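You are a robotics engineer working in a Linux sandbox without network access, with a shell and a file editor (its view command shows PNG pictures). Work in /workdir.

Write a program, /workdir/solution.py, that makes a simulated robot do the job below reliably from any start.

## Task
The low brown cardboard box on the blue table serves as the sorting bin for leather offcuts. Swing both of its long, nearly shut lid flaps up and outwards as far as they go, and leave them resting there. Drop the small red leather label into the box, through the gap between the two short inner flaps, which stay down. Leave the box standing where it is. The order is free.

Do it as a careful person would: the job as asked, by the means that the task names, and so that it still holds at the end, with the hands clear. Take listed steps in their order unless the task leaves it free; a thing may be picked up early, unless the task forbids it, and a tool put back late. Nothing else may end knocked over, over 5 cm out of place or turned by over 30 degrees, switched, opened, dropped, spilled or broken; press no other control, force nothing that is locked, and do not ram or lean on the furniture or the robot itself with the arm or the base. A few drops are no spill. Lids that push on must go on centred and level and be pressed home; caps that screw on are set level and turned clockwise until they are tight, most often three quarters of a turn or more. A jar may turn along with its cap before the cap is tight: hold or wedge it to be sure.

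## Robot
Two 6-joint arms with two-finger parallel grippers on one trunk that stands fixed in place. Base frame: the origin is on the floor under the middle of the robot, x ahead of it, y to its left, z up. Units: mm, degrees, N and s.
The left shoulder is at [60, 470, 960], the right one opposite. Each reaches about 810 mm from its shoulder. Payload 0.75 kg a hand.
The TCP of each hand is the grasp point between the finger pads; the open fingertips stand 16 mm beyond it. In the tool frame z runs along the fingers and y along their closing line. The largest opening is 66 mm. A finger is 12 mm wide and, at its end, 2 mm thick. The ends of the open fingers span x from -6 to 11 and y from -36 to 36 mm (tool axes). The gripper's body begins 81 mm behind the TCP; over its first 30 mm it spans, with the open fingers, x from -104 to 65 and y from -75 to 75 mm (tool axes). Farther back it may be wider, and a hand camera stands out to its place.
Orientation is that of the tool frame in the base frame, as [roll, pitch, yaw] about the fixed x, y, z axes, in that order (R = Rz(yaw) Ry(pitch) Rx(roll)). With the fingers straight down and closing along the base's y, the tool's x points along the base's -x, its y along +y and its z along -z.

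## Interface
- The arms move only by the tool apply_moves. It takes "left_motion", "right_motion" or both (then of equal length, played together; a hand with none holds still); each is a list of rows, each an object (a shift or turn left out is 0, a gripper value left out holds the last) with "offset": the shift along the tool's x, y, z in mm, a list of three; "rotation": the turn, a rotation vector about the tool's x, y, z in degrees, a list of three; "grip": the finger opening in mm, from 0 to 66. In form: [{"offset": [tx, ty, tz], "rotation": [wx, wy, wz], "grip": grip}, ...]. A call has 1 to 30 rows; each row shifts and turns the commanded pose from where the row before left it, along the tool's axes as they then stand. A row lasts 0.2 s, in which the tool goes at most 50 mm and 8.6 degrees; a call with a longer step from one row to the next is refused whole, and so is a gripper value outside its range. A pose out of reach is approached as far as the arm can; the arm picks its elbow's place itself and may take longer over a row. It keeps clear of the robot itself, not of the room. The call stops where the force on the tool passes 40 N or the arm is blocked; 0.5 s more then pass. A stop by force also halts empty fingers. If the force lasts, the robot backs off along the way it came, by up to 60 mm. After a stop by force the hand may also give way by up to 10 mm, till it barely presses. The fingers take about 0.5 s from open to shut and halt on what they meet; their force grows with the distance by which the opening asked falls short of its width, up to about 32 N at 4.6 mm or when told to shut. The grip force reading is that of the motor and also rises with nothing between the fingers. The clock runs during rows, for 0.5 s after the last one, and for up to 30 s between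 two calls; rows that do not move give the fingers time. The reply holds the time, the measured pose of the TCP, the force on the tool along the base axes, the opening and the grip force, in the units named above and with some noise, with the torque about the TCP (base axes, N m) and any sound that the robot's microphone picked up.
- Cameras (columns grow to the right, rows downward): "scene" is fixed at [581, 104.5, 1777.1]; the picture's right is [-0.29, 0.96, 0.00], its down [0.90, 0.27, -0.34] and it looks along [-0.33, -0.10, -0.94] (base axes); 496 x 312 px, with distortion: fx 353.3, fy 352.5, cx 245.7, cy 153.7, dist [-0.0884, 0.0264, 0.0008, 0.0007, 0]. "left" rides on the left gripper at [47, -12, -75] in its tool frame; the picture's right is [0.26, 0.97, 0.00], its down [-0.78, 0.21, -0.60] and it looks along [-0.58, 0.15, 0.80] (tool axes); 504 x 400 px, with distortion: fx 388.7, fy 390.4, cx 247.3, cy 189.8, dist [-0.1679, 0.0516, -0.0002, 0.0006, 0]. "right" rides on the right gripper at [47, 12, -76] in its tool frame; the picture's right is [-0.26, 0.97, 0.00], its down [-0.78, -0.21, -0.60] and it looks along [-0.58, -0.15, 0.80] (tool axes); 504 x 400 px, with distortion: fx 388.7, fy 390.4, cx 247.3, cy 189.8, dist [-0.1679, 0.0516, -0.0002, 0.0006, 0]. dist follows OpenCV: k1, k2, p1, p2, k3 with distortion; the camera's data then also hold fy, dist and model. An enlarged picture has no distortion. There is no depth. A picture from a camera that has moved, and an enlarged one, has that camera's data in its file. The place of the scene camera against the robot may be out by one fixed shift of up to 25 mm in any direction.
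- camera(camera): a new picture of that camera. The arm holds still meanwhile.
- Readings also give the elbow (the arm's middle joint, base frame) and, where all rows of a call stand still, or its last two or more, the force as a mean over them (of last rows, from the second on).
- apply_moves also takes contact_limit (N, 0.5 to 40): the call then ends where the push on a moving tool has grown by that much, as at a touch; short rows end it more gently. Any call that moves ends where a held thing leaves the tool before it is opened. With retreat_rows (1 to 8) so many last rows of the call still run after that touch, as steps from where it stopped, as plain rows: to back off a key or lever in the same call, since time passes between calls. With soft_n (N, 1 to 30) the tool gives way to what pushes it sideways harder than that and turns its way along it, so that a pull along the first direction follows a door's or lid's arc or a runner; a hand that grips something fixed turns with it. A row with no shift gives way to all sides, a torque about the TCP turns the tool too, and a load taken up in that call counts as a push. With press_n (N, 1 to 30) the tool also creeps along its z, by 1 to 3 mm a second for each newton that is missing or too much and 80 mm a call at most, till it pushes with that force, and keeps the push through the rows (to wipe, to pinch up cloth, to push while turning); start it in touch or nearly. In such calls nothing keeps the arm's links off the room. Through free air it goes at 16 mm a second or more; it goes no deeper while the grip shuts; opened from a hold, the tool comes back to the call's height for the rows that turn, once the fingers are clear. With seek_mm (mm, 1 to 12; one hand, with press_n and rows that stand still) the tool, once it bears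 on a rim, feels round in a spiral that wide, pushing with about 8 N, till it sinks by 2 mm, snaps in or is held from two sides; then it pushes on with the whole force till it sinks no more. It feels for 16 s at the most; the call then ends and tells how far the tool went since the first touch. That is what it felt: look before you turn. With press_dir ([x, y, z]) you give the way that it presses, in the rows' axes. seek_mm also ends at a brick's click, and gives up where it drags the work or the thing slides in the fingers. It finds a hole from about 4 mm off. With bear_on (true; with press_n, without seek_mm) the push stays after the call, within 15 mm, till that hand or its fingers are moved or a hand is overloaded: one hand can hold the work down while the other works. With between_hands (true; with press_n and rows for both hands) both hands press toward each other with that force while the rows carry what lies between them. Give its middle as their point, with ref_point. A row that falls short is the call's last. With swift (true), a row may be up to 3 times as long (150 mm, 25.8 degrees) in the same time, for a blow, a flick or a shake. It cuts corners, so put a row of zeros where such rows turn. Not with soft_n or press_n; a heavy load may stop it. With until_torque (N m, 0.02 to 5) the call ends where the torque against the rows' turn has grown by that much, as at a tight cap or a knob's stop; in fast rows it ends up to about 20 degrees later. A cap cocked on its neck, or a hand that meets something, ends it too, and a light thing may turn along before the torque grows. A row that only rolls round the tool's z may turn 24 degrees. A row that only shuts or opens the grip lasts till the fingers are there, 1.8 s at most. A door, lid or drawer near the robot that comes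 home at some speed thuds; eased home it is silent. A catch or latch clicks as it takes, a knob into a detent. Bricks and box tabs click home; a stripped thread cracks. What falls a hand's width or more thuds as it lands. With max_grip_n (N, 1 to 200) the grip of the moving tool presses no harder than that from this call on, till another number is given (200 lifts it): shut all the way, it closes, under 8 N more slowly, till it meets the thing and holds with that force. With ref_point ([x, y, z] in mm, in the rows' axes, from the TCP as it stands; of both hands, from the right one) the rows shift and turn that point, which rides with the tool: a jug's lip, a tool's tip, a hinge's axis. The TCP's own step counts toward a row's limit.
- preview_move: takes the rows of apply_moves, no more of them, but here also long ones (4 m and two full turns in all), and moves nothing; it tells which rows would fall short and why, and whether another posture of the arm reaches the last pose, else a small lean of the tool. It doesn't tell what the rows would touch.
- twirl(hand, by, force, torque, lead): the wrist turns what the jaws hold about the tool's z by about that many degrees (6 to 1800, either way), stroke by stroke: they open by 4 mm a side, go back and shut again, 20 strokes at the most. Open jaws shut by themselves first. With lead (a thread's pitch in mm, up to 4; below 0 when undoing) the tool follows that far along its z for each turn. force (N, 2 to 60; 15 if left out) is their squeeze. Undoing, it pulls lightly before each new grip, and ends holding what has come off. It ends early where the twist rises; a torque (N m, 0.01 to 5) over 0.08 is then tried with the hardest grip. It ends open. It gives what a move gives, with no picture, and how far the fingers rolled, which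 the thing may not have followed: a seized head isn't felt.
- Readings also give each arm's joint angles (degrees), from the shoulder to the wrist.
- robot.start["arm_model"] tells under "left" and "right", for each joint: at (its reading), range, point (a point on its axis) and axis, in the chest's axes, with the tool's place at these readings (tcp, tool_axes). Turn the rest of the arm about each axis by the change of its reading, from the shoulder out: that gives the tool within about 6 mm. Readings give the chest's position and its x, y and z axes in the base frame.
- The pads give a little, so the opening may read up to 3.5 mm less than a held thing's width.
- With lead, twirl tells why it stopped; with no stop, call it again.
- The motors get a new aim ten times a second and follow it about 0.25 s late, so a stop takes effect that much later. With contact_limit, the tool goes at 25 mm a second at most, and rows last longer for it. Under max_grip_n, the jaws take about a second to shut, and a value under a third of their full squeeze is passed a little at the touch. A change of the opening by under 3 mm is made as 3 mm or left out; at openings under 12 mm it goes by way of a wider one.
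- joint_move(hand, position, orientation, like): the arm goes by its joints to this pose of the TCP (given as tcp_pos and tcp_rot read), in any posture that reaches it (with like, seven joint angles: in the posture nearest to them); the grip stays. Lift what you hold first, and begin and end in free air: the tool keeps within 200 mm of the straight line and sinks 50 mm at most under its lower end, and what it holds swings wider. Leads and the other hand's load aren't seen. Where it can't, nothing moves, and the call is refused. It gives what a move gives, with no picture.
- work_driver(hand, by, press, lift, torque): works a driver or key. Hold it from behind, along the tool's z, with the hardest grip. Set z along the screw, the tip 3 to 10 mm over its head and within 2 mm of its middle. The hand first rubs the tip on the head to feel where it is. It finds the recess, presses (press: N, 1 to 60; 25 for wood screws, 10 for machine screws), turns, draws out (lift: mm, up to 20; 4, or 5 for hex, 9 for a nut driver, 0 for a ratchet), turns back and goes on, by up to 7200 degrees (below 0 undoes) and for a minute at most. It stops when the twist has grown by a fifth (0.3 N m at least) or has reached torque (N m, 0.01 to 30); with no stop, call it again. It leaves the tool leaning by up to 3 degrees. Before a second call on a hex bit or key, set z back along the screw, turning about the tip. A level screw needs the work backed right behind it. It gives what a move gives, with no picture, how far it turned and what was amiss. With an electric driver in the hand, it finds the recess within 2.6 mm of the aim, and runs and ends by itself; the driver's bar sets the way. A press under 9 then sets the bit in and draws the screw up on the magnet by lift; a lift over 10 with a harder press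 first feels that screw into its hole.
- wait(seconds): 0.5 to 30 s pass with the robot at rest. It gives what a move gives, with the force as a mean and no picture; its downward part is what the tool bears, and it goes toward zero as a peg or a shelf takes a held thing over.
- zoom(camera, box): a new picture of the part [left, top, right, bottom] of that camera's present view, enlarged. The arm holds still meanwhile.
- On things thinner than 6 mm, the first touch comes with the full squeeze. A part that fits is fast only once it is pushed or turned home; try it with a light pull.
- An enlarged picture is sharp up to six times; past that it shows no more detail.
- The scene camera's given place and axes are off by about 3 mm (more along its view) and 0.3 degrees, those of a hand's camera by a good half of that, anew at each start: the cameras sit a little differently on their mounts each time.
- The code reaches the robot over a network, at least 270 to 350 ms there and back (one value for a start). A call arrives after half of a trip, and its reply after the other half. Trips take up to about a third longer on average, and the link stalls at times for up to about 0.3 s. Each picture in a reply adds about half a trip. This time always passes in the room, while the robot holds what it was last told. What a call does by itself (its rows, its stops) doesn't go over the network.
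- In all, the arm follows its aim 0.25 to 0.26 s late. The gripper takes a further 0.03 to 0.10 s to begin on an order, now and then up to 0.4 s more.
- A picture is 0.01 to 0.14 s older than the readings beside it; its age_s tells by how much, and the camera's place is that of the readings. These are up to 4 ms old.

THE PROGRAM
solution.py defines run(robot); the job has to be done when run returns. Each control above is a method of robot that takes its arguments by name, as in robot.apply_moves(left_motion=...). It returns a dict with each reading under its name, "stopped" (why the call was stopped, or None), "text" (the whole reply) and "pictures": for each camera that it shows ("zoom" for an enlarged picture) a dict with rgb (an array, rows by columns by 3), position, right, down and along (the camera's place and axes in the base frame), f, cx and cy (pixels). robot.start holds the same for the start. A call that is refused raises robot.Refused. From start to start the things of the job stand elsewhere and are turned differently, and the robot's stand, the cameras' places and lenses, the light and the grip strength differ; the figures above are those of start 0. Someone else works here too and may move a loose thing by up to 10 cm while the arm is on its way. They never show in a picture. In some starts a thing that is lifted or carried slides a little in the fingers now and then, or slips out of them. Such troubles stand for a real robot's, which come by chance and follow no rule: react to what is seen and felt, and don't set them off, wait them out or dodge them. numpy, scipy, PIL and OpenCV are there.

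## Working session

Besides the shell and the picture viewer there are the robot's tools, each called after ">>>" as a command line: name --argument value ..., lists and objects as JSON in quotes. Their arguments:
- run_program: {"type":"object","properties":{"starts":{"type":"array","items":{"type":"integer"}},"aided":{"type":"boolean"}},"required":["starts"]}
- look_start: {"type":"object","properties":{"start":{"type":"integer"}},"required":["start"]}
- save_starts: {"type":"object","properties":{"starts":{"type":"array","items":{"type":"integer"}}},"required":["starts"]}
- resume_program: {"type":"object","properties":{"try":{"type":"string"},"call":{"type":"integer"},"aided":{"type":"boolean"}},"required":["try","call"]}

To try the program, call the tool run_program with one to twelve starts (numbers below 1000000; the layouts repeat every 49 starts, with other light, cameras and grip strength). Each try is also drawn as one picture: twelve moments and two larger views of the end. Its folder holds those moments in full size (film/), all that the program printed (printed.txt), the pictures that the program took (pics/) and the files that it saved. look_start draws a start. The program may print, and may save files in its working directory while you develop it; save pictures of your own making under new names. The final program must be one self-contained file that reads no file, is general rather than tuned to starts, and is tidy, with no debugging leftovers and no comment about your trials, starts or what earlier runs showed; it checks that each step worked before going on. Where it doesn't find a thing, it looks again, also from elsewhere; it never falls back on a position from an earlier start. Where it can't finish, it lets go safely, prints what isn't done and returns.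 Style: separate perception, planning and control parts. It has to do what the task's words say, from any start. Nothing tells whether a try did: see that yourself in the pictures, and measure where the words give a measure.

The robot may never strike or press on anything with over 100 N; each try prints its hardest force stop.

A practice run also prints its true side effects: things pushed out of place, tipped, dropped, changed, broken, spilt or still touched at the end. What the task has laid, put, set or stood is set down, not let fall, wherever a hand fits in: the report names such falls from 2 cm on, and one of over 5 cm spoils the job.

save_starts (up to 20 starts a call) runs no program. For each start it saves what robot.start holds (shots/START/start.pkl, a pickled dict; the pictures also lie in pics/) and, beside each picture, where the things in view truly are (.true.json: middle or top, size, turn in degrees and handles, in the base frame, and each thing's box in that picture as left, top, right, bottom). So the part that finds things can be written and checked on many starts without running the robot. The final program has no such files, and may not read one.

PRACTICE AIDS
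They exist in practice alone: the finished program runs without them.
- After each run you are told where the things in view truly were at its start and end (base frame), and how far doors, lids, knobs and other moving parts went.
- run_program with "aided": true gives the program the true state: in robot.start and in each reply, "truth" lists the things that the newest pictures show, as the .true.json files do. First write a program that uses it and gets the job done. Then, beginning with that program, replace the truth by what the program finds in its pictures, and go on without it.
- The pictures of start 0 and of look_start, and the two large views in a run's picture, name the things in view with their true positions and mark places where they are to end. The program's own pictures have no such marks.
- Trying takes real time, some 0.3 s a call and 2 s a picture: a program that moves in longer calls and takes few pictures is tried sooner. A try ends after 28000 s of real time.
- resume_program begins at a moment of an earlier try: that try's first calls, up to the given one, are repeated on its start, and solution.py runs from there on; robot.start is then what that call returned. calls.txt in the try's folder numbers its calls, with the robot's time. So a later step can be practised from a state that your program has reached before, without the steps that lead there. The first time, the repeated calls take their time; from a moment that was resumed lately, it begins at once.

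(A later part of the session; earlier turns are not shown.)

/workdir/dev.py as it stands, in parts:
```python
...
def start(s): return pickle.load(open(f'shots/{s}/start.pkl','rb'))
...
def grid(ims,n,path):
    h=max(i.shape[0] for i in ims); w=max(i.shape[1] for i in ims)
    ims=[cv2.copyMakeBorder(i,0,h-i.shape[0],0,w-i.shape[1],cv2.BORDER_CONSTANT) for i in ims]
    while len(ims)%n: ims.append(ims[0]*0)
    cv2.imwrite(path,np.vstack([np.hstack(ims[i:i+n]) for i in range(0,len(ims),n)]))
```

View /workdir/tmp/a.png

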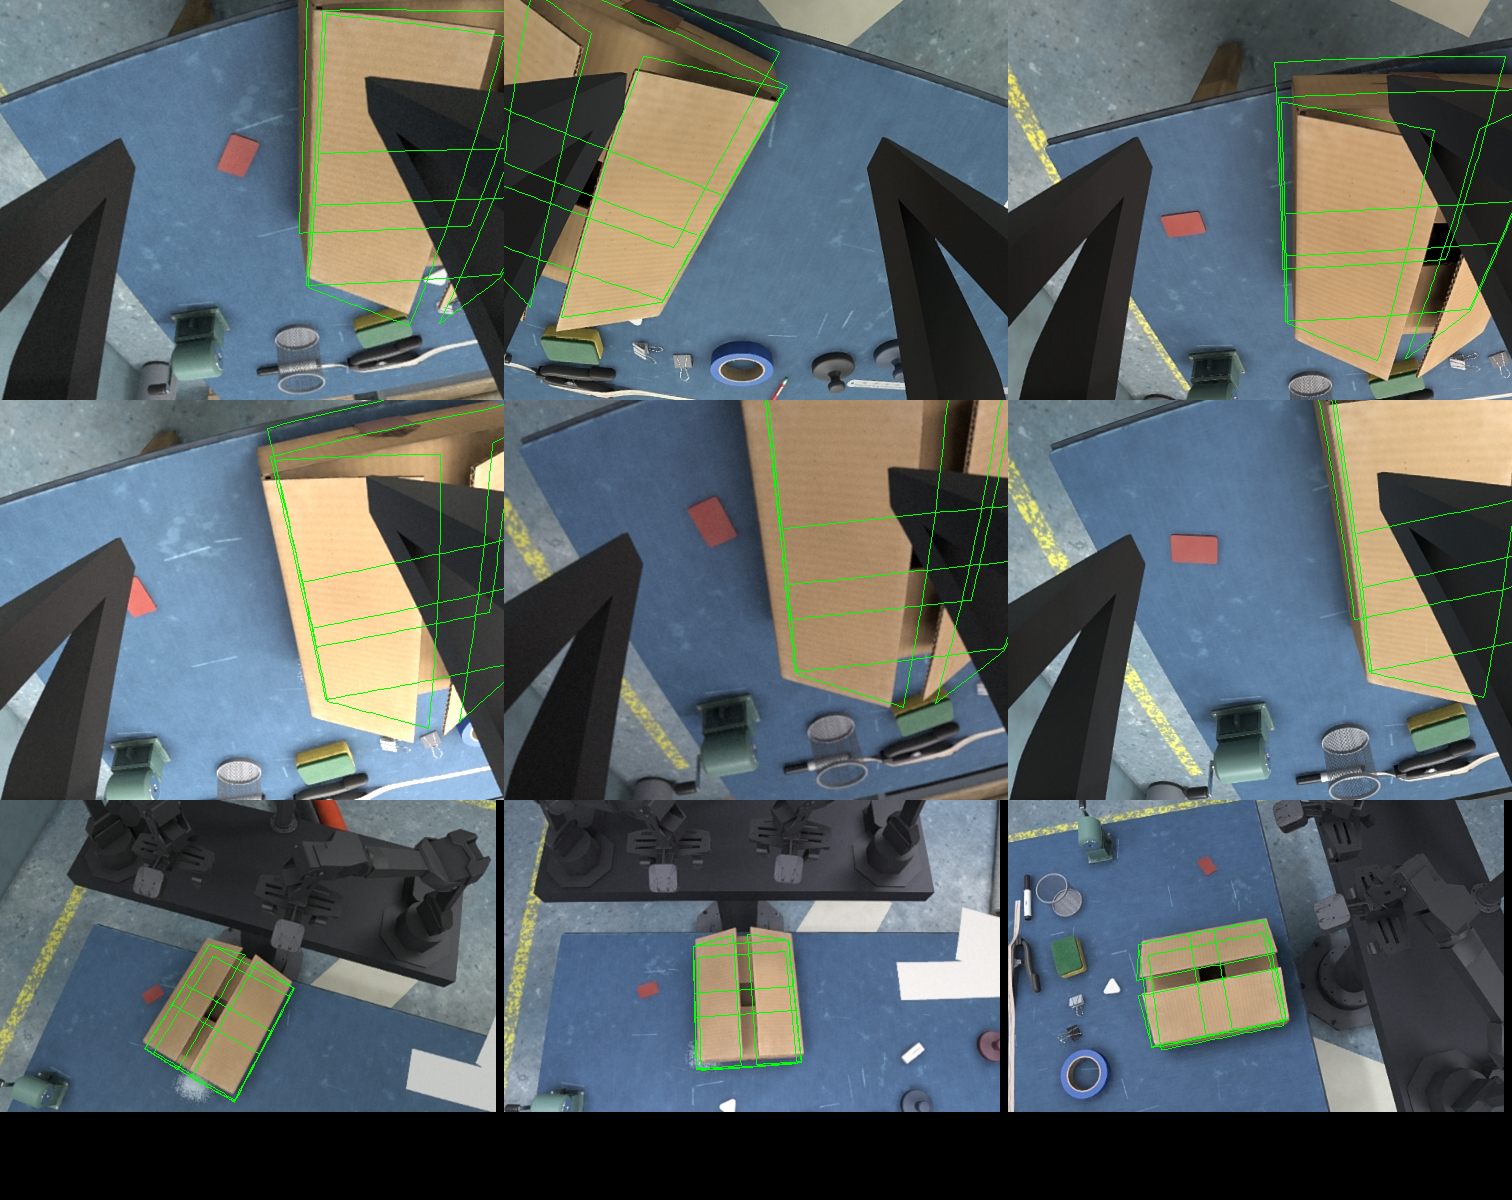

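```bash
cd /workdir; cat > xlib.py <<'E'
import numpy as np, pickle, time
from scipy.spatial.transform import Rotation as Rot

def Rm(rpy): return Rot.from_euler('xyz', rpy, degrees=True).as_matrix()
def rot(ax,a): return Rot.from_euler(ax,a,degrees=True).as_matrix()
def down(yaw): return rot('z',yaw) @ np.diag([-1.,1,-1])
LOG=[]
class Kin:
    def __init__(s,start,side):
        m=start['arm_model'][side]; s.idx=[0,1,3,4,5,6]
        s.at=np.array(m['at'])[s.idx]; s.pt=np.array(m['point'])[s.idx]+start['chest position']; s.ax=np.array(m['axis'])[s.idx]
        s.ax/=np.linalg.norm(s.ax,axis=1)[:,None]
        s.tcp=np.array(m['tcp'])+start['chest position']; s.R0=Rot.from_matrix(np.array(m['tool_axes']).T).as_matrix()
    def fk(s,q):
        R=np.eye(3); t=np.zeros(3); A=[];P=[]
        for a,p,d in zip(s.ax,s.pt,np.radians(q-s.at)):
            A.append(R@a); P.append(R@p+t); Q=Rot.from_rotvec(a*d).as_matrix(); t=t+R@(p-Q@p); R=R@Q
        x=R@s.tcp+t; A=np.array(A)
        return x,R@s.R0,np.vstack([np.cross(A,x-np.array(P)).T,A.T])
    def ik(s,p,R,q):
        q=np.array(q,float)
        for i in range(30):
            x,Q,J=s.fk(q); e=np.r_[p-x,Rot.from_matrix(R@Q.T).as_rotvec()]
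            q+=np.degrees(np.clip(np.linalg.solve(J,e),-.3,.3))
        return q
class Arm:
    def __init__(s, robot, side):
        s.r=robot; s.side=side; s.last=robot.start; s.k=Kin(robot.start,side)
        s.p=np.array(robot.start[side+'_tcp_pos']); s.R=Rm(robot.start[side+'_tcp_rot'])
    @property
    def pos(s): return np.array(s.last[s.side+'_tcp_pos'])
    @property
    def rot(s): return Rm(s.last[s.side+'_tcp_rot'])
    @property
    def q(s): return np.array(s.last[s.side+'_joint angles'])[s.k.idx]
    def rows(s,p,R,step=30,turn=7,grip=None):
        rv=Rot.from_matrix(s.R.T@R).as_rotvec(degrees=True); d=np.array(p)-s.p
        n=int(max(1,np.ceil(np.linalg.norm(d)/step),np.ceil(np.linalg.norm(rv)/turn)))
        out=[]
        for i in range(n):
            row={'offset':list(map(float,s.R.T@d/n)),'rotation':list(map(float,rv/n))}
            if grip is not None: row['grip']=grip
            out.append(row); s.R=s.R@Rot.from_rotvec(rv/n,degrees=True).as_matrix()
        s.p=np.array(p,float); return out
    def go(s,p,R,step=30,grip=None,**kw):
        return s.run(s.rows(p,R,step,grip=grip),**kw)
    def run(s,rows,**kw):
        q0=s.q
        for i in range(0,len(rows),30):
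            r=s.r.apply_moves(**{s.side+'_motion':rows[i:i+30]},**kw); s.last=r; LOG.append(r)
        e=Rot.from_matrix(s.rot@s.R.T).as_rotvec(degrees=True)
        qm=s.k.ik(s.pos,s.rot,s.q); qc=s.k.ik(s.p,s.R,s.q)
        np.set_printoptions(suppress=True,linewidth=250)
        print('t',r['time'],'cmd',s.p.round(0),'err',(s.pos-s.p).round(1),e.round(1),'dq',(s.q-q0).round(0),'qerr',(qm-qc).round(2),'F',r[s.side+'_ft_force'],'gap',r[s.side+'_finger_gap'],r['stopped'] and r['stopped'][:70])
        return r
    def settle(s,p,R,n=3,tol=1.5):
        s.go(p,R)
        for i in range(n):
            if np.linalg.norm(s.pos-p)<tol: break
            s.go(s.p+p-s.pos,R@s.rot.T@s.R)
def zoomat(robot,X,w):
    c=robot.start['pictures']['scene']; h=w*312/496
    d=X-c['position']; u=c['cx']+c['f']*d@c['right']/(d@c['along']); v=c['cy']+c['f']*d@c['down']/(d@c['along'])
    u=np.clip(u,w/2,496-w/2); v=np.clip(v,h/2,312-h/2)
    r=robot.zoom(camera='scene',box=[int(u-w/2),int(v-h/2),int(u+w/2),int(v+h/2)]); LOG.append(r); return r
def snap(robot,c):
    r=robot.camera(camera=c); LOG.append(r); return r
def TT(r): return {t['name']:t for t in r['truth']}
E
cat > x1.py <<'E'
def run(robot):
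    a=Arm(robot,'right'); l=Arm(robot,'left')
    l.go([300,350,1200],down(0))
    P=np.array([470,-20,1300.])
    R=rot('x',90)@down(90)
    print(R)
    a.go([420,-150,1250],down(90))
    a.go(P,R)
    for g in (66,36,0):
        a.go(P,R,grip=g); zoomat(robot,P+[0,-70,0],190)
    a.go(P,R@rot('z',-90),grip=36); zoomat(robot,P+[0,-70,0],190)
    a.go([420,-250,1150],down(0))
    rng=np.random.default_rng(0)
    for i in range(14):
        a.go(np.array([450,-270,1000])+rng.uniform(-50,50,3)*[1,1,.6]+[0,0,80],rot('x',rng.uniform(-10,10))@down(rng.uniform(-20,20)))
    for i in range(6): a.go(a.p+[0,0,4],a.R)
    for i in range(8): a.go(a.p+[0,0,-4],a.R)
    pickle.dump(LOG,open('log.pkl','wb'))
E
cat xlib.py x1.py > solution.py
```

```text
(no output)
```

>>> run_program --starts '[1]'

```text
start 1: the program ran to its end; ended at 61 s after 40 calls; force stops 0; side effects: none; picture: runs/006_start1/film.png
truly, at the start (base frame, mm): cardboard box front flap middle [470.0, -53.0, 947.0], turned to -60.3 degrees (shut -90.0, open 60.0); cardboard box back flap middle [470.0, 86.0, 947.0], turned to -60.3 degrees (shut -90.0, open 60.0); red leather label middle [458.0, -293.0, 821.0], turned 8.0 degrees; cardboard box middle [470.0, 17.0, 866.0], turned 0.0 degrees; cardboard box left flap middle [379.0, 17.0, 912.0], turned to -90.0 degrees (shut -90.0, open 60.0); cardboard box right flap middle [561.0, 17.0, 912.0], turned to -90.0 degrees (shut -90.0, open 60.0)
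truly, at the end (base frame, mm): cardboard box front flap middle [470.0, -53.0, 947.0], turned to -60.3 degrees (shut -90.0, open 60.0); cardboard box back flap middle [470.0, 86.0, 947.0], turned to -60.3 degrees (shut -90.0, open 60.0); red leather label middle [458.0, -293.0, 821.0], turned 8.0 degrees; cardboard box middle [470.0, 17.0, 866.0], turned 0.0 degrees; cardboard box left flap middle [379.0, 17.0, 912.0], turned to -90.0 degrees (shut -90.0, open 60.0); cardboard box right flap middle [561.0, 17.0, 912.0], turned to -90.0 degrees (shut -90.0, open 60.0)
truly, parts that move: cardboard box front flap turns from -90 (shut) to 60 (open) degrees: -60.3 at the start, -60.3 to -60.3 on the way, -60.3 at the end; cardboard box back flap turns from -90 (shut) to 60 (open) degrees: -60.3 at the start, -60.3 to -60.3 on the way, -60.3 at the end; cardboard box left flap turns from -90 (shut) to 60 (open) degrees: -90 at the start, -90 to -90 on the way, -90 at the end; cardboard box right flap turns from -90 (shut) to 60 (open) degrees: -90 at the start, -90 to -90 on the way, -90 at the end
90.59] F [-1.6, 0.6, -9.3] gap 36.0 None
t 47.5 cmd [ 467. -300. 1115.] err [-252.    56.8  -81.6] [ -1.   -0.1 -58.6] dq [ 0. -0. -1.  0.  1.  0.] qerr [ 31.18 -33.71  58.24   3.49 -22.24  90.59] F [-0.5, 1.5, -10.4] gap 36.0 None
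t 48.5 cmd [ 467. -300. 1119.] err [-251.8   56.9  -80.9] [ -1.1  -0.  -58.6] dq [ 0.  0. -1.  0.  1.  0.] qerr [ 31.11 -34.09  58.75   3.56 -22.28  90.59] F [-1.8, 0.7, -9.5] gap 36.0 None
t 49.6 cmd [ 467. -300. 1123.] err [-251.8   57.1  -81.1] [ -1.   -0.1 -58.6] dq [-0.  0. -1.  0.  1.  0.] qerr [ 31.18 -34.58  59.55   3.52 -22.67  90.72] F [-0.2, 1.8, -10.6] gap 36.0 None
t 50.7 cmd [ 467. -300. 1127.] err [-251.6   57.2  -80.5] [ -1.   -0.1 -58.7] dq [ 0. -0. -1.  0.  1.  0.] qerr [ 31.15 -35.06  60.22   3.55 -22.87  90.86] F [-0.6, 0.6, -9.0] gap 36.0 None
t 51.8 cmd [ 467. -300. 1131.] err [-251.7   56.9  -80.9] [ -1.1  -0.  -58.6] dq [ 0.  0. -1.  0.  1.  0.] qerr [ 31.09 -35.59  61.18   3.62 -23.21  90.77] F [-0.1, 1.3, -9.6] gap 36.0 None
t 52.9 cmd [ 467. -300. 1127.] err [-251.    57.5  -76.5] [ -0.9  -0.1 -58.7] dq [ 0.  0.  0.  0. -0.  0.] qerr [ 31.08 -35.08  59.47   3.56 -22.24  90.8 ] F [5.8, 8.8, 3.7] gap 36.0 None
t 54.0 cmd [ 467. -300. 1123.] err [-250.6   58.1  -74.7] [ -0.4  -0.1 -58.7] dq [ 0. -0.  0.  0. -1.  0.] qerr [ 31.05 -34.76  58.47   3.58 -21.98  90.7 ] F [7.9, 10.5, 6.6] gap 36.0 None
t 55.1 cmd [ 467. -300. 1119.] err [-250.4   58.4  -74.3] [ -0.3  -0.1 -58.7] dq [ 0.  0.  1.  0. -1.  0.] qerr [ 31.05 -34.33  57.68   3.57 -21.76  90.62] F [7.1, 10.1, 6.3] gap 36.0 None
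t 56.2 cmd [ 467. -300. 1115.] err [-250.6   57.8  -74.6] [ -0.4  -0.1 -58.8] dq [ 0.  0.  1.  0. -1.  0.] qerr [ 31.02 -33.91  57.07   3.55 -21.43  90.63] F [8.3, 10.1, 7.0] gap 36.0 None
t 57.4 cmd [ 467. -300. 1111.] err [-250.7   58.   -74.6] [ -0.2  -0.2 -58.8] dq [ 0.  0.  1.  0. -1.  0.] qerr [ 31.09 -33.61  56.54   3.49 -21.42  90.64] F [7.3, 8.3, 6.4] gap 36.0 None
t 58.6 cmd [ 467. -300. 1107.] err [-250.7   58.   -73.1] [ -0.1  -0.2 -58.8] dq [ 0.  0.  0.  0. -1.  0.] qerr [ 31.08 -33.34  55.76   3.49 -21.06  90.58] F [6.9, 7.7, 7.0] gap 36.0 None
t 59.7 cmd [ 467. -300. 1103.] err [-250.9   57.8  -73. ] [ -0.1  -0.2 -58.8] dq [ 0. -0.  1.  0. -1.  0.] qerr [ 31.09 -33.01  55.23   3.47 -20.86  90.53] F [6.9, 6.4, 7.1] gap 36.0 None
t 60.7 cmd [ 467. -300. 1099.] err [-250.4   58.2  -72. ] [  0.3  -0.3 -58.8] dq [ 0.  0.  0.  0. -1.  0.] qerr [ 31.08 -32.79  54.64   3.43 -20.85  90.46] F [4.8, 6.7, 6.0] gap 36.0 None
```

```bash
cd /workdir; head -16 runs/006_start1/printed.txt | cut -c1-250; python3 - <<'E'
from dev import *
import glob
grid([cv2.resize(cv2.convertScaleAbs((255*(cv2.imread(f)/255.)**.6)),None,fx=1.5,fy=1.5,interpolation=cv2.INTER_CUBIC) for f in sorted(glob.glob('runs/006_start1/pics/*zoom.png'))],2,'tmp/a.png')
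L=pickle.load(open('runs/006_start1/log.pkl','rb'))
for r in L[1:14]:
    print([l for l in r['text'].split('\n') if not l.startswith(('left_','chest','right_elbow','right_wrist','right_gr','right_f','right joints'))])
E
```

```text
t 2.5 cmd [ 300.  350. 1200.] err [ 4.5 -0.6 -4.1] [-0.6  0.6  0.1] dq [-34. -24.  17.   1.   6. -34.] qerr [-0.9   0.61  0.26  0.89 -0.6  -0.41] F [11.7, -5.5, 8.8] gap 66.1 None
[[-0. -1.  0.]
 [-0.  0.  1.]
 [-1.  0. -0.]]
t 4.5 cmd [ 420. -150. 1250.] err [-100.7   22.7  -71.7] [  0.4  -0.1 -59.2] dq [ -7.  11. -26.   0.  14. -38.] qerr [  8.33 -34.57  34.8  -17.51 -34.57  -0.08] F [-17.0, -20.1, -21.3] gap 66.1 None
t 8.2 cmd [ 470.  -20. 1300.] err [-15.6 -83.  -66.3] [  1.    0.4 -58.8] dq [  -3.  -28.   70. -108. -106.   88.] qerr [ 18.29 -32.27  59.57  -5.8   80.55  -4.68] F [-0.5, 1.8, 6.6] gap 66.1 None
t 9.4 cmd [ 470.  -20. 1300.] err [-15.4 -82.9 -66.6] [  1.    0.1 -58.7] dq [-0.  0.  0. -1. -0.  1.] qerr [ 18.22 -32.23  59.72  -7.09  80.52  -3.62] F [0.4, 1.3, 4.4] gap 66.1 None
t 11.2 cmd [ 470.  -20. 1300.] err [-15.4 -82.9 -67.8] [  0.5  -0.2 -58.7] dq [ 0.  0.  0.  1.  0. -1.] qerr [ 18.22 -32.23  59.74  -6.24  80.41  -4.92] F [-3.0, -2.8, 0.3] gap 36.0 None
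t 13.0 cmd [ 470.  -20. 1300.] err [-15.4 -82.6 -67.7] [  0.7  -0.2 -58.7] dq [ 0.  0.  0. -1.  0.  1.] qerr [ 18.25 -32.17  59.78  -6.99  80.54  -4.1 ] F [-2.3, -0.3, 3.8] gap 0.0 None
t 17.6 cmd [ 470.  -20. 1300.] err [-13.8 -83.2 -69.6] [  0.8   0.3 -58.9] dq [ -0.   0.   0.   0.   0. -90.] qerr [ 18.1  -31.94  59.72  -7.23  80.6   -3.32] F [-0.6, -2.3, 1.9] gap 36.0 None
t 24.3 cmd [ 420. -250. 1150.] err [-184.9   76.1  -77.5] [ -1.2  -0.5 -58.6] dq [ 10.  -0.  -8. 109.  73.  97.] qerr [ 28.24 -19.89  41.97  -0.49 -20.97  86.81] F [8.6, 14.9, 7.7] gap 36.0 None
t 25.9 cmd [ 464. -293. 1052.] err [-242.9   59.2  -75.6] [ -0.9  -0.2 -59.1] dq [ -6.  -3.  22.   4. -11. -19.] qerr [ 25.77 -24.56  47.25  12.18 -17.36  85.29] F [8.4, 13.5, 3.3] gap 36.0 None
t 27.4 cmd [ 491. -259. 1094.] err [-231.9   15.9  -83. ] [ -1.9   1.  -59.2] dq [-5. -4. -3. -3. -2. -9.] qerr [ 22.7  -37.67  67.37  -0.48 -28.26  81.57] F [-0.8, 0.3, -7.4] gap 36.0 None
t 28.9 cmd [ 482. -320. 1101.] err [-271.1   57.1  -76. ] [ -0.1  -0.2 -58.7] dq [ 3. -4.  2.  3. 10. 11.] qerr [ 28.19 -36.21  61.09  12.19 -19.65  89.54] F [10.5, 10.4, 3.5] gap 36.0 None
t 30.6 cmd [ 418. -234. 1082.] err [-173.1   63.6  -71.4] [ -0.2   0.  -58.8] dq [  6.  15. -14.  -1.  -6.  18.] qerr [ 22.37 -14.37  33.15   5.16 -17.3   81.58] F [-7.0, -11.9, -3.8] gap 36.0 None
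t 32.1 cmd [ 403. -308. 1090.] err [-226.1  117.5  -76.4] [ -0.9  -0.2 -59.3] dq [ 11. -13.  14.  -4.  -6.   5.] qerr [ 44.63 -14.09  30.62  -4.59 -16.8  104.  ] F [5.5, 13.6, 5.0] gap 36.0 None
['time: 4.5', 'right_tcp_pos: [319.3, -127.3, 1178.3]', 'right_tcp_rot: [179.9, 0.4, -149.2]', 'right_joint angles: [52.9, 25.9, 0.0, 28.5, -0.1, 125.2, 22.1]', 'right hand out of reach, approached as far as the arm can: row 5 (row 5: joint 5 at its end (1 is at the shoulder); short by 8.0 mm and 3.0 degrees)']
['time: 8.2', 'right_tcp_pos: [454.4, -103.0, 1233.7]', 'right_tcp_rot: [53.0, 89.0, 84.2]', 'right_joint angles: [49.7, -2.4, 0.0, 98.2, -108.4, 19.6, 110.0]']
['time: 9.4', 'right_tcp_pos: [454.6, -102.9, 1233.4]', 'right_tcp_rot: [35.5, 89.0, 66.8]', 'right_mean force: [-0.38, 1.53, 5.24]', 'right_joint angles: [49.6, -2.3, 0.0, 98.4, -109.7, 19.5, 111.1]']
['2.56 times; it has an f, cx and cy of its own']
['time: 11.2', 'right_tcp_pos: [454.6, -102.9, 1232.2]', 'right_tcp_rot: [9.0, 89.5, 40.3]', 'right_mean force: [-3.12, -1.19, 1.54]', 'right_joint angles: [49.6, -2.3, 0.0, 98.4, -109.1, 19.5, 110.1]']
['2.56 times; it has an f, cx and cy of its own']
['time: 13.0', 'right_tcp_pos: [454.6, -102.6, 1232.3]', 'right_tcp_rot: [13.6, 89.3, 44.9]', 'right_mean force: [-2.79, -0.74, 2.89]', 'right_joint angles: [49.6, -2.3, 0.0, 98.4, -109.8, 19.5, 110.8]']
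['2.56 times; it has an f, cx and cy of its own']
['time: 17.6', 'right_tcp_pos: [456.2, -103.2, 1230.4]', 'right_tcp_rot: [-89.5, 0.6, -58.9]', 'right_joint angles: [49.5, -2.1, 0.0, 98.5, -109.7, 19.7, 21.2]']
['2.56 times; it has an f, cx and cy of its own']
['time: 24.3', 'right_tcp_pos: [235.1, -173.9, 1072.5]', 'right_tcp_rot: [-179.2, 1.0, 121.4]', 'right_joint angles: [59.7, -2.2, 0.0, 90.2, -0.4, 93.1, 118.2]']
['time: 25.9', 'right_tcp_pos: [220.8, -233.8, 976.9]', 'right_tcp_rot: [-169.8, -1.7, 133.2]', 'right_joint angles: [53.4, -5.0, 0.0, 112.6, 3.5, 82.2, 99.2]']
['time: 27.4', 'right_tcp_pos: [259.4, -243.4, 1010.8]', 'right_tcp_rot: [-178.9, -0.3, 138.2]', 'right_joint angles: [48.4, -9.2, 0.0, 109.8, 0.3, 80.5, 90.1]']
```

View /workdir/tmp/a.png

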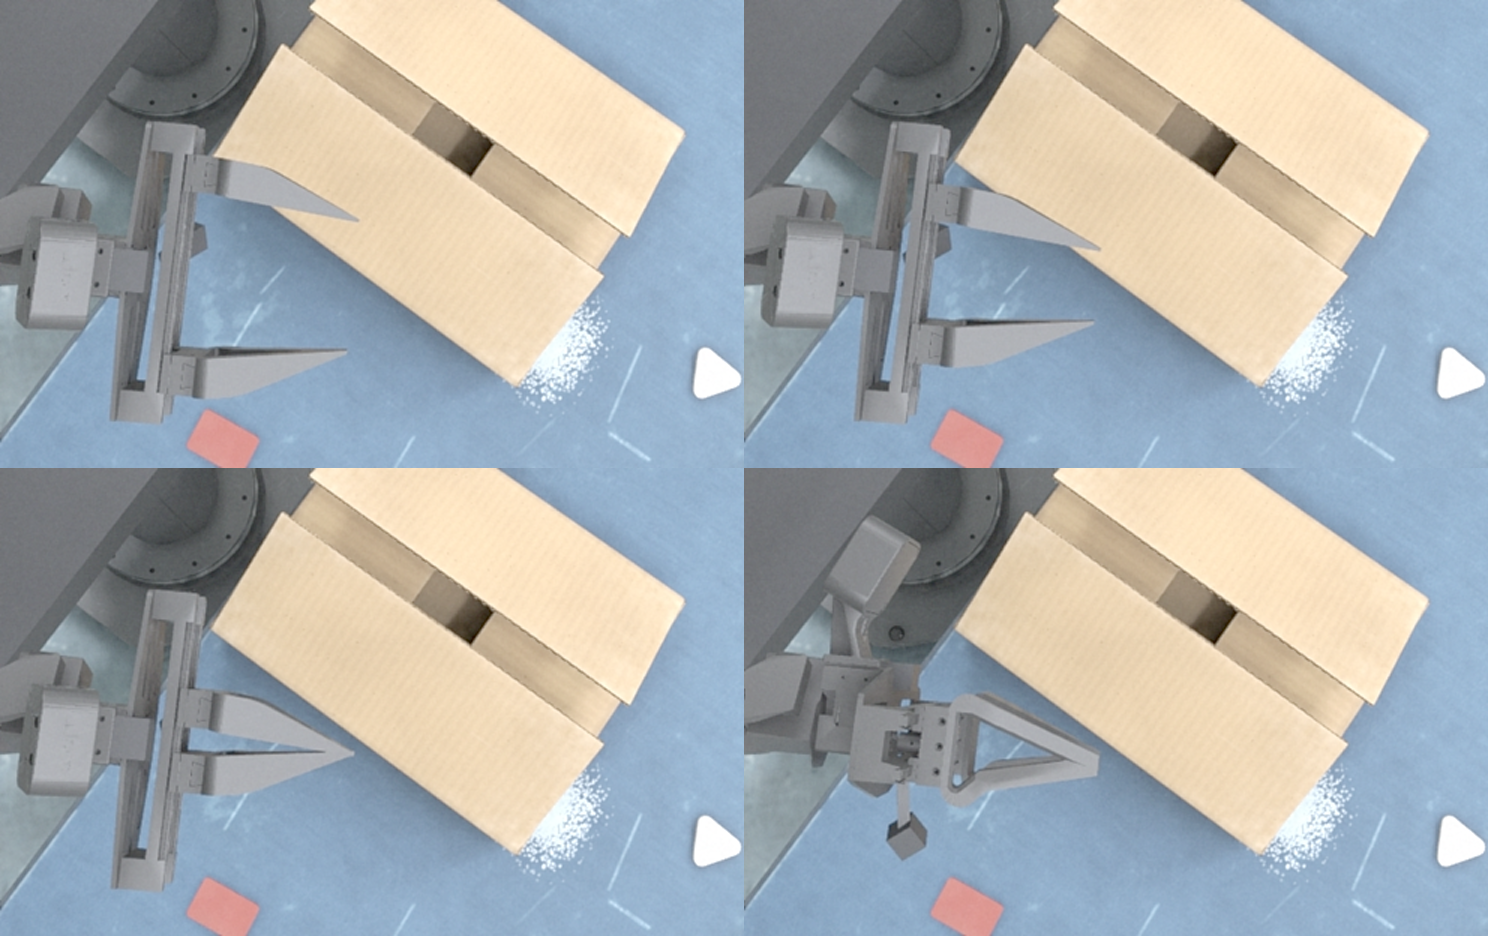

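```bash
cd /workdir; python3 - <<'E'
s=open('xlib.py').read()
s=s.replace("s.last=r; LOG.append(r)\n        e=","s.last=r; LOG.append(r)\n            if 'out of reach' in r['text']: print('SHORT',r['text'].split('out of reach')[1][:200]); s.p=s.pos; s.R=s.rot\n            if r['stopped']: s.p=s.pos\n        e=")
open('xlib.py','w').write(s)
E
cat > x2.py <<'E'
def flap(robot,a,s):
    T=TT(robot.start); b=T['cardboard box']; B=rot('z',b['yaw']); o=np.array([*b['centre'][:2],820.])
    name='cardboard box %s flap'%('back' if s>0 else 'front')
    def pose(y,z,lean):
        R=B@rot('x',s*lean)@down(0)
        return o+B@[-10,s*y,z]-R@[0,-s*33,16],R
    def show(r):
        T=TT(r); print('    flap',T[name]['now'],'box',T['cardboard box']['centre'],T['cardboard box']['yaw'],T['cardboard box']['tilt'])
    a.go(o+B@[-190,s*20,330],B@down(0)); snap(robot,a.side)
    a.go(o+B@[-120,s*20,280],B@down(0)); snap(robot,a.side)
    a.settle(*pose(-12,180,15)); snap(robot,a.side)
    a.settle(*pose(0,157,15),n=2); snap(robot,a.side)
    show(a.go(*pose(12,129,15),step=10)); snap(robot,a.side)
    for ph in list(range(-66,50,12))+[50,54,58,62,66]:
        r=np.interp(ph,[-74,-50],[114,100]); lean=np.interp(ph,[-60,0],[15,0])
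        show(a.go(*pose(122+r*np.sin(np.radians(ph)),97+r*np.cos(np.radians(ph)),lean),step=8))
        if ph in (-30,6,58): snap(robot,a.side)
    show(a.go(a.p+[0,0,25],a.R))
    show(a.go(a.p+[0,0,70],a.R))
    show(robot.wait(seconds=5))
    a.go(o+B@[-190,s*80,330],B@down(0)); snap(robot,a.side)
    a.go([300,s*420,1140],down(0))
    snap(robot,'scene'); zoomat(robot,o+[0,0,100],220)
def run(robot):
    a=Arm(robot,'right'); l=Arm(robot,'left')
    a.go([300,-420,1140],down(0))
    flap(robot,l,1)
    flap(robot,a,-1)
    pickle.dump(LOG,open('log.pkl','wb'))
E
cat xlib.py x2.py > solution.py
```

```text
(no output)
```

>>> run_program --starts '[1]' --aided true

```text
start 1: the program ran to its end; ended at 115 s after 83 calls; force stops 0; side effects: none; picture: runs/007_start1/film.png
truly, at the start (base frame, mm): cardboard box front flap middle [470.0, -53.0, 947.0], turned to -60.3 degrees (shut -90.0, open 60.0); cardboard box back flap middle [470.0, 86.0, 947.0], turned to -60.3 degrees (shut -90.0, open 60.0); red leather label middle [458.0, -293.0, 821.0], turned 8.0 degrees; cardboard box middle [470.0, 17.0, 866.0], turned 0.0 degrees; cardboard box left flap middle [379.0, 17.0, 912.0], turned to -90.0 degrees (shut -90.0, open 60.0); cardboard box right flap middle [561.0, 17.0, 912.0], turned to -90.0 degrees (shut -90.0, open 60.0)
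truly, at the end (base frame, mm): cardboard box front flap middle [470.0, -53.0, 947.0], turned to -60.3 degrees (shut -90.0, open 60.0); cardboard box back flap middle [470.0, 86.0, 947.0], turned to -60.3 degrees (shut -90.0, open 60.0); red leather label middle [458.0, -293.0, 821.0], turned 8.0 degrees; cardboard box middle [470.0, 17.0, 866.0], turned 0.0 degrees
truly, parts that move: cardboard box front flap turns from -90 (shut) to 60 (open) degrees: -60.3 at the start, -60.3 to -60.3 on the way, -60.3 at the end; cardboard box back flap turns from -90 (shut) to 60 (open) degrees: -60.3 at the start, -60.3 to -60.3 on the way, -60.3 at the end; cardboard box left flap turns from -90 (shut) to 60 (open) degrees: -90 at the start, -90 to -90 on the way, -90 at the end; cardboard box right flap turns from -90 (shut) to 60 (open) degrees: -90 at the start, -90 to -90 on the way, -90 at the end; shavings box slides from 0 (shut) to 40 (open) mm: 0 at the start, 0 to 0 on the way, 0 at the end
7, 8.4] gap 66.1 None
    flap -60.3 box [470.0, 17.0, 866.0] 0.0 0
t 91.2 cmd [ 460. -188. 1020.] err [  3.9   0.4 -15.2] [-1.1  1.3  0.1] dq [-2. -3.  7.  0. -4. -2.] qerr [-0.16  2.16 -0.65 -0.16  0.18 -0.28] F [23.5, 16.9, 7.3] gap 66.1 None
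    flap -60.3 box [470.0, 17.0, 866.0] 0.0 0
t 92.6 cmd [ 460. -205. 1007.] err [  3.   0. -15.] [-1.   1.4  0.1] dq [-2. -3.  7.  0. -4. -2.] qerr [-0.17  2.03 -0.39 -0.07  0.08 -0.28] F [22.1, 15.0, 5.4] gap 66.1 None
    flap -60.3 box [470.0, 17.0, 866.0] 0.0 0
t 94.0 cmd [ 460. -215.  997.] err [  3.8  -0.1 -14.4] [-1.   1.4  0.2] dq [-1. -1.  3.  0. -2. -1.] qerr [-0.21  2.22 -0.78 -0.1   0.28 -0.42] F [21.4, 14.2, 3.8] gap 66.1 None
    flap -60.3 box [470.0, 17.0, 866.0] 0.0 0
t 95.1 cmd [ 460. -219.  992.] err [  2.7  -0.6 -14. ] [-1.   1.4  0.2] dq [-0. -1.  2.  0. -1. -0.] qerr [-0.19  1.98 -0.46 -0.12  0.2  -0.39] F [20.8, 13.2, 4.2] gap 66.1 None
    flap -60.3 box [470.0, 17.0, 866.0] 0.0 0
t 96.1 cmd [ 460. -223.  986.] err [  3.5   0.7 -13.8] [-0.9  1.3  0.1] dq [-0. -0.  1.  0. -1. -0.] qerr [-0.11  2.2  -0.84 -0.09  0.22 -0.21] F [20.3, 14.6, 2.7] gap 66.1 None
    flap -60.3 box [470.0, 17.0, 866.0] 0.0 0
t 97.7 cmd [ 460. -226.  980.] err [  3.2   0.2 -13.3] [-0.9  1.3  0.1] dq [-0. -0.  2.  0. -1. -0.] qerr [-0.14  2.11 -0.76 -0.1   0.23 -0.24] F [20.6, 12.9, 3.3] gap 66.1 None
    flap -60.3 box [470.0, 17.0, 866.0] 0.0 0
t 98.8 cmd [ 460. -229.  974.] err [  2.4  -0.4 -14.3] [-0.9  1.4  0.2] dq [-0. -0.  2.  0. -1. -0.] qerr [-0.17  2.02 -0.44 -0.06  0.08 -0.37] F [20.4, 13.1, 2.2] gap 66.1 None
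    flap -60.3 box [470.0, 17.0, 866.0] 0.0 0
t 99.9 cmd [ 460. -229.  999.] err [  1.7  -1.4 -21.4] [-1.1  1.7  0.2] dq [-0. -0. -3.  0.  4. -0.] qerr [-0.22  2.05  0.89 -0.08 -0.92 -0.43] F [-1.8, 0.2, -9.3] gap 66.1 None
    flap -60.3 box [470.0, 17.0, 866.0] 0.0 0
t 101.3 cmd [ 460. -229. 1069.] err [  3.2  -0.  -12.4] [-0.6  0.9  0.3] dq [  0.   0. -15.   0.  14.   0.] qerr [-0.18  1.13  0.62 -0.06 -0.66 -0.5 ] F [-9.1, -5.1, -9.3] gap 66.1 None
    flap -60.3 box [470.0, 17.0, 866.0] 0.0 0
    flap -60.3 box [470.0, 17.0, 866.0] 0.0 0
t 109.9 cmd [ 280.  -63. 1150.] err [ 2.8 -3.2  1.1] [ 0.2 -0.5  0.3] dq [ 30.   9. -36.  -0.  25.  30.] qerr [-0.35 -2.3   4.13 -0.42 -2.24 -0.89] F [-10.8, -19.4, -15.0] gap 66.1 None
t 113.8 cmd [ 300. -420. 1140.] err [ 5.6  1.  -2.8] [0.2 0.4 0.2] dq [-50. -52.  73.   1. -20. -49.] qerr [-0.25  1.13 -0.41  0.28 -0.36 -0.38] F [12.0, 3.5, 10.1] gap 66.1 None
```

```bash
cd /workdir; grep -v "flap" runs/007_start1/printed.txt | cut -c1-215 | head -48; ls runs/007_start1/pics/*.png
```

```text
t 2.9 cmd [ 300. -420. 1140.] err [ 3.3  0.6 -4.6] [ 0.6  0.7 -0.1] dq [-49. -34.  40.   1.  -6. -48.] qerr [-0.6   0.76  0.27  0.75 -0.45 -0.31] F [12.7, 4.1, 8.9] gap 66.1 None
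SHORT , approached as far as the arm can: row 3 (row 3: joint 5 at its end (1 is at the shoulder); short by 22.0 mm and 0.0 degrees)
right_tcp_pos: [302.9, -421.0, 1135.4]
right_tcp_rot: [179.4, -0.8, 179.8
t 4.5 cmd [ 275.   59. 1147.] err [0. 0. 0.] [0. 0. 0.] dq [  3.  21. -36.  -0.  15.   3.] qerr [0. 0. 0. 0. 0. 0.] F [-7.4, 16.7, -11.8] gap 66.1 None
SHORT , approached as far as the arm can: row 2 (row 2: joint 5 at its end (1 is at the shoulder); short by 23.0 mm and 0.0 degrees)
right_tcp_pos: [302.6, -421.1, 1135.2]
right_tcp_rot: [179.4, -0.8, 179.8
t 6.5 cmd [ 293.   48. 1137.] err [0. 0. 0.] [0. 0. 0.] dq [-1.  5. -7.  0. -0. -1.] qerr [0. 0. 0. 0. 0. 0.] F [-5.7, 8.5, -9.1] gap 66.1 None
SHORT , approached as far as the arm can: row 1 (row 1: joint 5 at its end (1 is at the shoulder); short by 19.0 mm and 2.0 degrees)
right_tcp_pos: [302.4, -421.2, 1135.1]
right_tcp_rot: [179.4, -0.8, 179.8
t 8.2 cmd [ 300.   50. 1131.] err [0. 0. 0.] [0. 0. 0.] dq [-1.  0.  1. -0. -0. -1.] qerr [0. 0. 0. 0. 0. 0.] F [-6.6, 10.2, -10.6] gap 66.1 None
SHORT , approached as far as the arm can: row 1 (row 1: joint 5 at its end (1 is at the shoulder); short by 19.0 mm and 2.0 degrees)
right_tcp_pos: [302.3, -421.1, 1135.0]
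right_tcp_rot: [179.4, -0.9, 179.8
t 9.3 cmd [ 307.   51. 1124.] err [0. 0. 0.] [0. 0. 0.] dq [-1.  1. -0. -0.  0. -1.] qerr [0. 0. 0. 0. 0. 0.] F [-6.6, 9.3, -8.1] gap 66.1 None
SHORT , approached as far as the arm can: row 1 (row 1: joint 5 at its end (1 is at the shoulder); short by 20.0 mm and 2.0 degrees)
right_tcp_pos: [302.1, -421.2, 1135.0]
right_tcp_rot: [179.4, -0.9, 179.8
t 10.4 cmd [ 311.   53. 1116.] err [0. 0. 0.] [0. 0. 0.] dq [-0. -0.  2. -0. -1. -0.] qerr [0. 0. 0. 0. 0. 0.] F [0.3, -1.1, 1.7] gap 66.1 None
SHORT , approached as far as the arm can: row 1 (row 1: joint 5 at its end (1 is at the shoulder); short by 25.0 mm and 2.0 degrees)
right_tcp_pos: [302.0, -421.2, 1135.0]
right_tcp_rot: [179.4, -0.9, 179.8
t 11.6 cmd [ 315.   53. 1116.] err [0. 0. 0.] [0. 0. 0.] dq [-0.  1. -3. -0.  1. -0.] qerr [0. 0. 0. 0. 0. 0.] F [-5.4, 8.2, -5.6] gap 66.1 None
SHORT , approached as far as the arm can: row 1 (row 1: joint 5 at its end (1 is at the shoulder); short by 17.0 mm and 1.0 degrees)
right_tcp_pos: [301.9, -421.3, 1135.0]
right_tcp_rot: [179.4, -0.9, 179.7
t 13.3 cmd [ 322.   54. 1112.] err [0. 0. 0.] [0. 0. 0.] dq [-1.  1. -2. -0.  1. -1.] qerr [0. 0. 0. 0. 0. 0.] F [-1.6, 1.3, 1.3] gap 66.1 None
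SHORT , approached as far as the arm can: row 1 (row 1: joint 5 at its end (1 is at the shoulder); short by 20.0 mm and 2.0 degrees)
right_tcp_pos: [301.8, -421.3, 1135.0]
right_tcp_rot: [179.4, -0.9, 179.7
t 14.4 cmd [ 328.   56. 1105.] err [0. 0. 0.] [0. 0. 0.] dq [-0.  1. -0. -0.  0. -1.] qerr [0. 0. 0. 0. 0. 0.] F [-0.7, 0.9, 2.4] gap 66.1 None
SHORT , approached as far as the arm can: row 1 (row 1: joint 5 at its end (1 is at the shoulder); short by 19.0 mm and 1.0 degrees)
right_tcp_pos: [302.0, -421.3, 1134.9]
right_tcp_rot: [179.4, -0.9, 179.7
t 15.5 cmd [ 334.   57. 1097.] err [0. 0. 0.] [0. 0. 0.] dq [-1.  0.  1. -0. -0. -1.] qerr [0. 0. 0. 0. 0. 0.] F [-3.7, 5.0, -0.9] gap 66.1 None
SHORT , approached as far as the arm can: row 3 (row 3: joint 5 at its end (1 is at the shoulder); short by 9.0 mm and 1.0 degrees)
right_tcp_pos: [301.8, -421.4, 1134.9]
right_tcp_rot: [179.4, -0.9, 179.7]
t 17.5 cmd [ 347.   60. 1081.] err [0. 0. 0.] [0. 0. 0.] dq [-1.  1.  2. -1. -1. -1.] qerr [0. 0. 0. 0. 0. 0.] F [-5.5, 8.4, -1.5] gap 66.1 None
SHORT , approached as far as the arm can: row 3 (row 3: joint 5 at its end (1 is at the shoulder); short by 8.0 mm and 1.0 degrees)
right_tcp_pos: [301.7, -421.4, 1135.0]
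right_tcp_rot: [179.4, -0.8, 179.7]
t 19.5 cmd [ 358.   62. 1071.] err [0. 0. 0.] [0. 0. 0.] dq [-1.  2. -2. -1.  0. -1.] qerr [0. 0. 0. 0. 0. 0.] F [-2.9, 3.2, 1.2] gap 66.1 None
SHORT , approached as far as the arm can: row 2 (row 2: joint 5 at its end (1 is at the shoulder); short by 8.0 mm and 1.0 degrees)
right_tcp_pos: [301.6, -421.4, 1135.0]
right_tcp_rot: [179.4, -0.8, 179.7]
runs/007_start1/pics/000_left.png
runs/007_start1/pics/000_right.png
runs/007_start1/pics/000_scene.png
runs/007_start1/pics/003_left.png
runs/007_start1/pics/006_left.png
runs/007_start1/pics/012_left.png
runs/007_start1/pics/016_left.png
runs/007_start1/pics/019_left.png
runs/007_start1/pics/025_left.png
runs/007_start1/pics/030_left.png
runs/007_start1/pics/038_left.png
runs/007_start1/pics/047_left.png
runs/007_start1/pics/050_scene.png
runs/007_start1/pics/051_zoom.png
runs/007_start1/pics/053_right.png
runs/007_start1/pics/056_right.png
runs/007_start1/pics/061_right.png
runs/007_start1/pics/066_right.png
runs/007_start1/pics/069_right.png
runs/007_start1/pics/075_right.png
runs/007_start1/pics/080_right.png
runs/007_start1/pics/088_right.png
runs/007_start1/pics/097_right.png
runs/007_start1/pics/100_scene.png
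runs/007_start1/pics/101_zoom.png
```

```bash
cd /workdir; cat > pics.py <<'E'
from dev import *
import glob,sys
d=glob.glob('runs/%s_*'%sys.argv[1])[0]
fs=sorted(glob.glob(d+'/pics/*.png'))[3:]
if len(sys.argv)>2: fs=eval('fs[%s]'%sys.argv[2])
k=float(sys.argv[3]) if len(sys.argv)>3 else .75
ims=[]
for f in fs:
    im=cv2.resize(cv2.imread(f),None,fx=k,fy=k,interpolation=cv2.INTER_AREA if k<1 else cv2.INTER_CUBIC); cv2.putText(im,f.split('/')[-1][:-4],(5,18),0,.55,(0,255,255),1); ims.append(im)
grid(ims,min(len(ims),int(3.1/k)),'tmp/a.png')
E
python3 pics.py 007 :16
```

```text
(no output)
```

View /workdir/tmp/a.png

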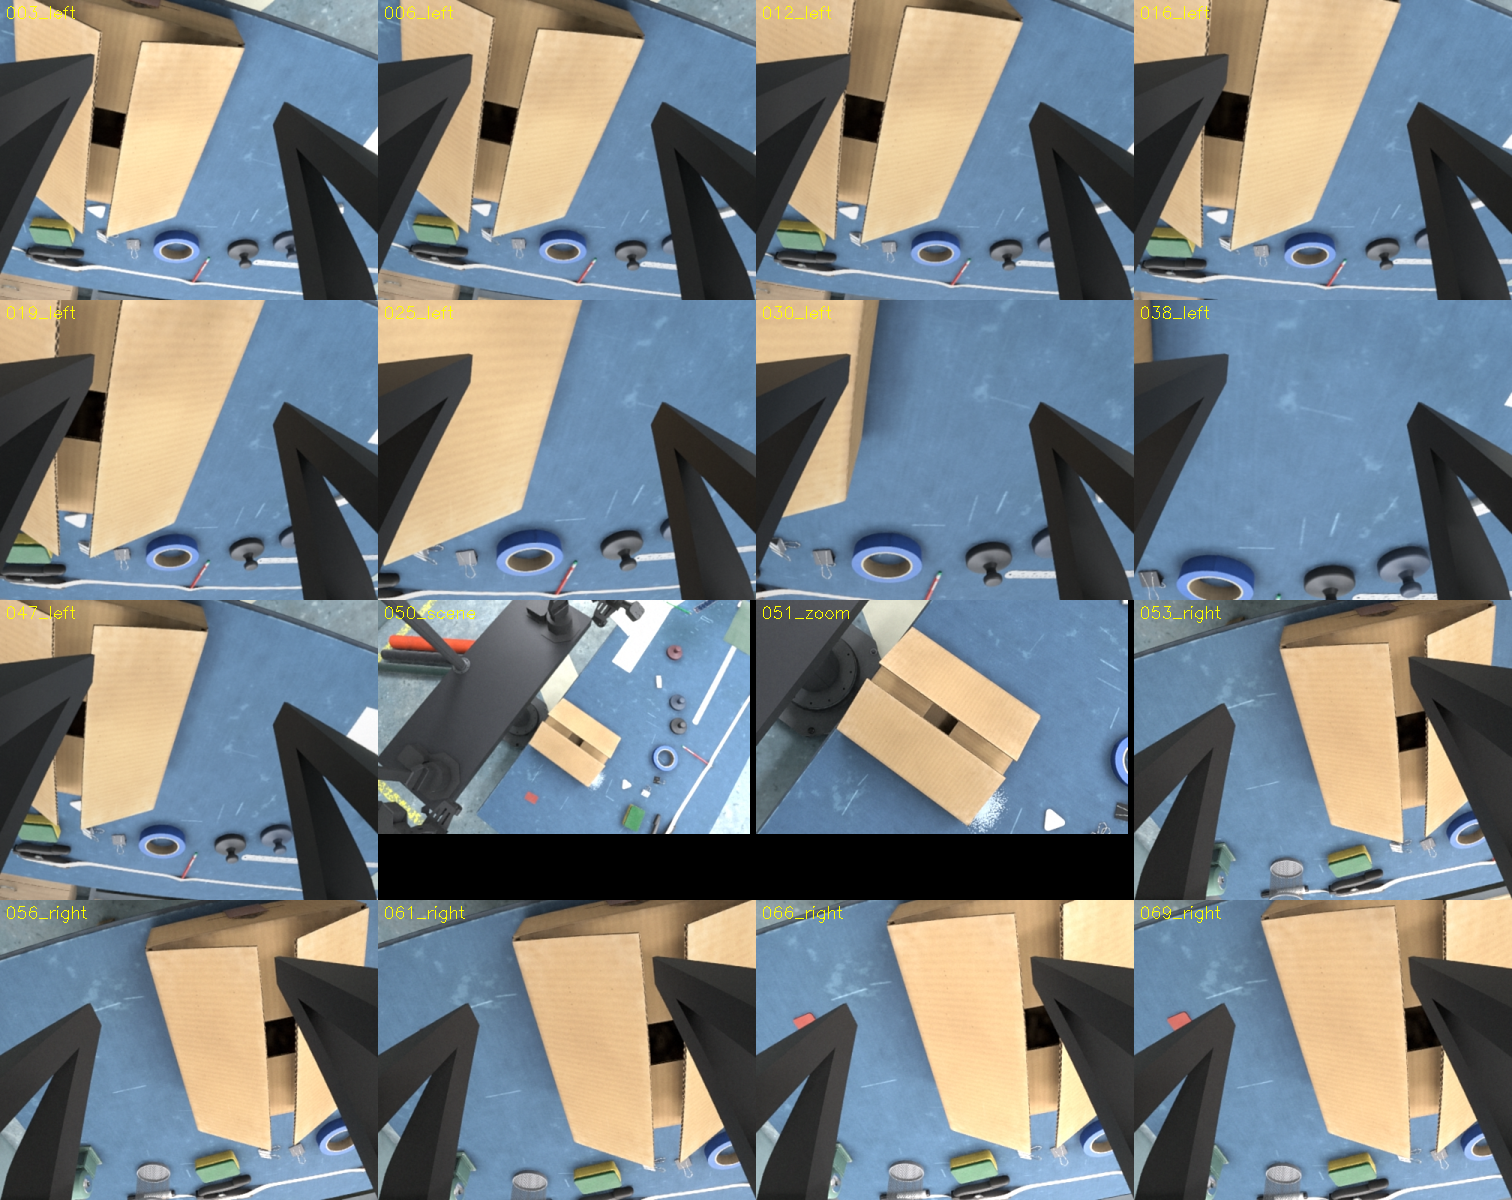

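```bash
cd /workdir; cat > reach.py <<'E'
from dev import *
from xlib import *
st=start(1)
m=st['arm_model']['right']
P=np.array(m['point']); print(np.linalg.norm(np.diff(P,axis=0),axis=1), np.linalg.norm(P[-1]-m['tcp']))
for s in (1,3,14):
  for side in ('left','right'):
    k=Kin(start(s),side); x,R,J=k.fk(np.zeros(6)); print(s,side,x.round(1),R.round(3).tolist())
k=Kin(st,'right')
q=np.zeros(6); R=np.eye(3); t=np.zeros(3)
for side in ('left','right'):
  k=Kin(st,side); R=np.eye(3); t=np.zeros(3)
  for a,p,d in zip(k.ax,k.pt,np.radians(q-k.at)):
    print((R@a).round(3),(R@p+t).round(1)); Q=Rot.from_rotvec(a*d).as_matrix(); t=t+R@(p-Q@p); R=R@Q
E
python3 reach.py
```

```text
[ 48.1          0.         305.85828418 199.9739233  100.01049945
 104.70596927] 95.0061050669903
1 left [ 119.2  470.1 1759.7] [[1.0, 0.001, -0.001], [-0.001, 1.0, 0.0], [0.001, -0.0, 1.0]]
1 right [ 119.5 -469.9 1759.6] [[1.0, -0.001, -0.001], [0.001, 1.0, 0.0], [0.001, -0.0, 1.0]]
3 left [ 119.5  470.  1759.8] [[1.0, 0.001, -0.001], [-0.001, 1.0, -0.0], [0.001, 0.0, 1.0]]
3 right [ 119.6 -470.  1759.7] [[1.0, -0.001, -0.001], [0.001, 1.0, 0.0], [0.001, -0.0, 1.0]]
14 left [ 119.5  470.1 1759.7] [[1.0, 0.001, -0.001], [-0.001, 1.0, -0.0], [0.001, 0.0, 1.0]]
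14 right [ 119.5 -469.9 1759.7] [[1.0, -0.001, -0.001], [0.001, 1.0, -0.0], [0.001, 0.0, 1.0]]
[ 0.  0. -1.] [ 59.9 470.1 911.9]
[0. 1. 0.] [ 59.9 470.1 959.9]
[ 0.  1. -0.] [ 119.4  470.1 1259.9]
[ 0. -0. -1.] [ 119.4  470.1 1459.9]
[ 0.  1. -0.] [ 119.4  470.2 1559.9]
[ 0. -0. -1.] [ 119.3  470.1 1664.7]
[0. 0. 1.] [  59.9 -469.9  911.8]
[-0.  1.  0.] [  59.9 -469.9  959.9]
[-0.  1. -0.] [ 119.5 -469.9 1259.9]
[ 0. -0.  1.] [ 119.5 -469.9 1459.9]
[ 0.  1. -0.] [ 119.5 -469.9 1559.9]
[0. 0. 1.] [ 119.5 -469.9 1664.6]
```

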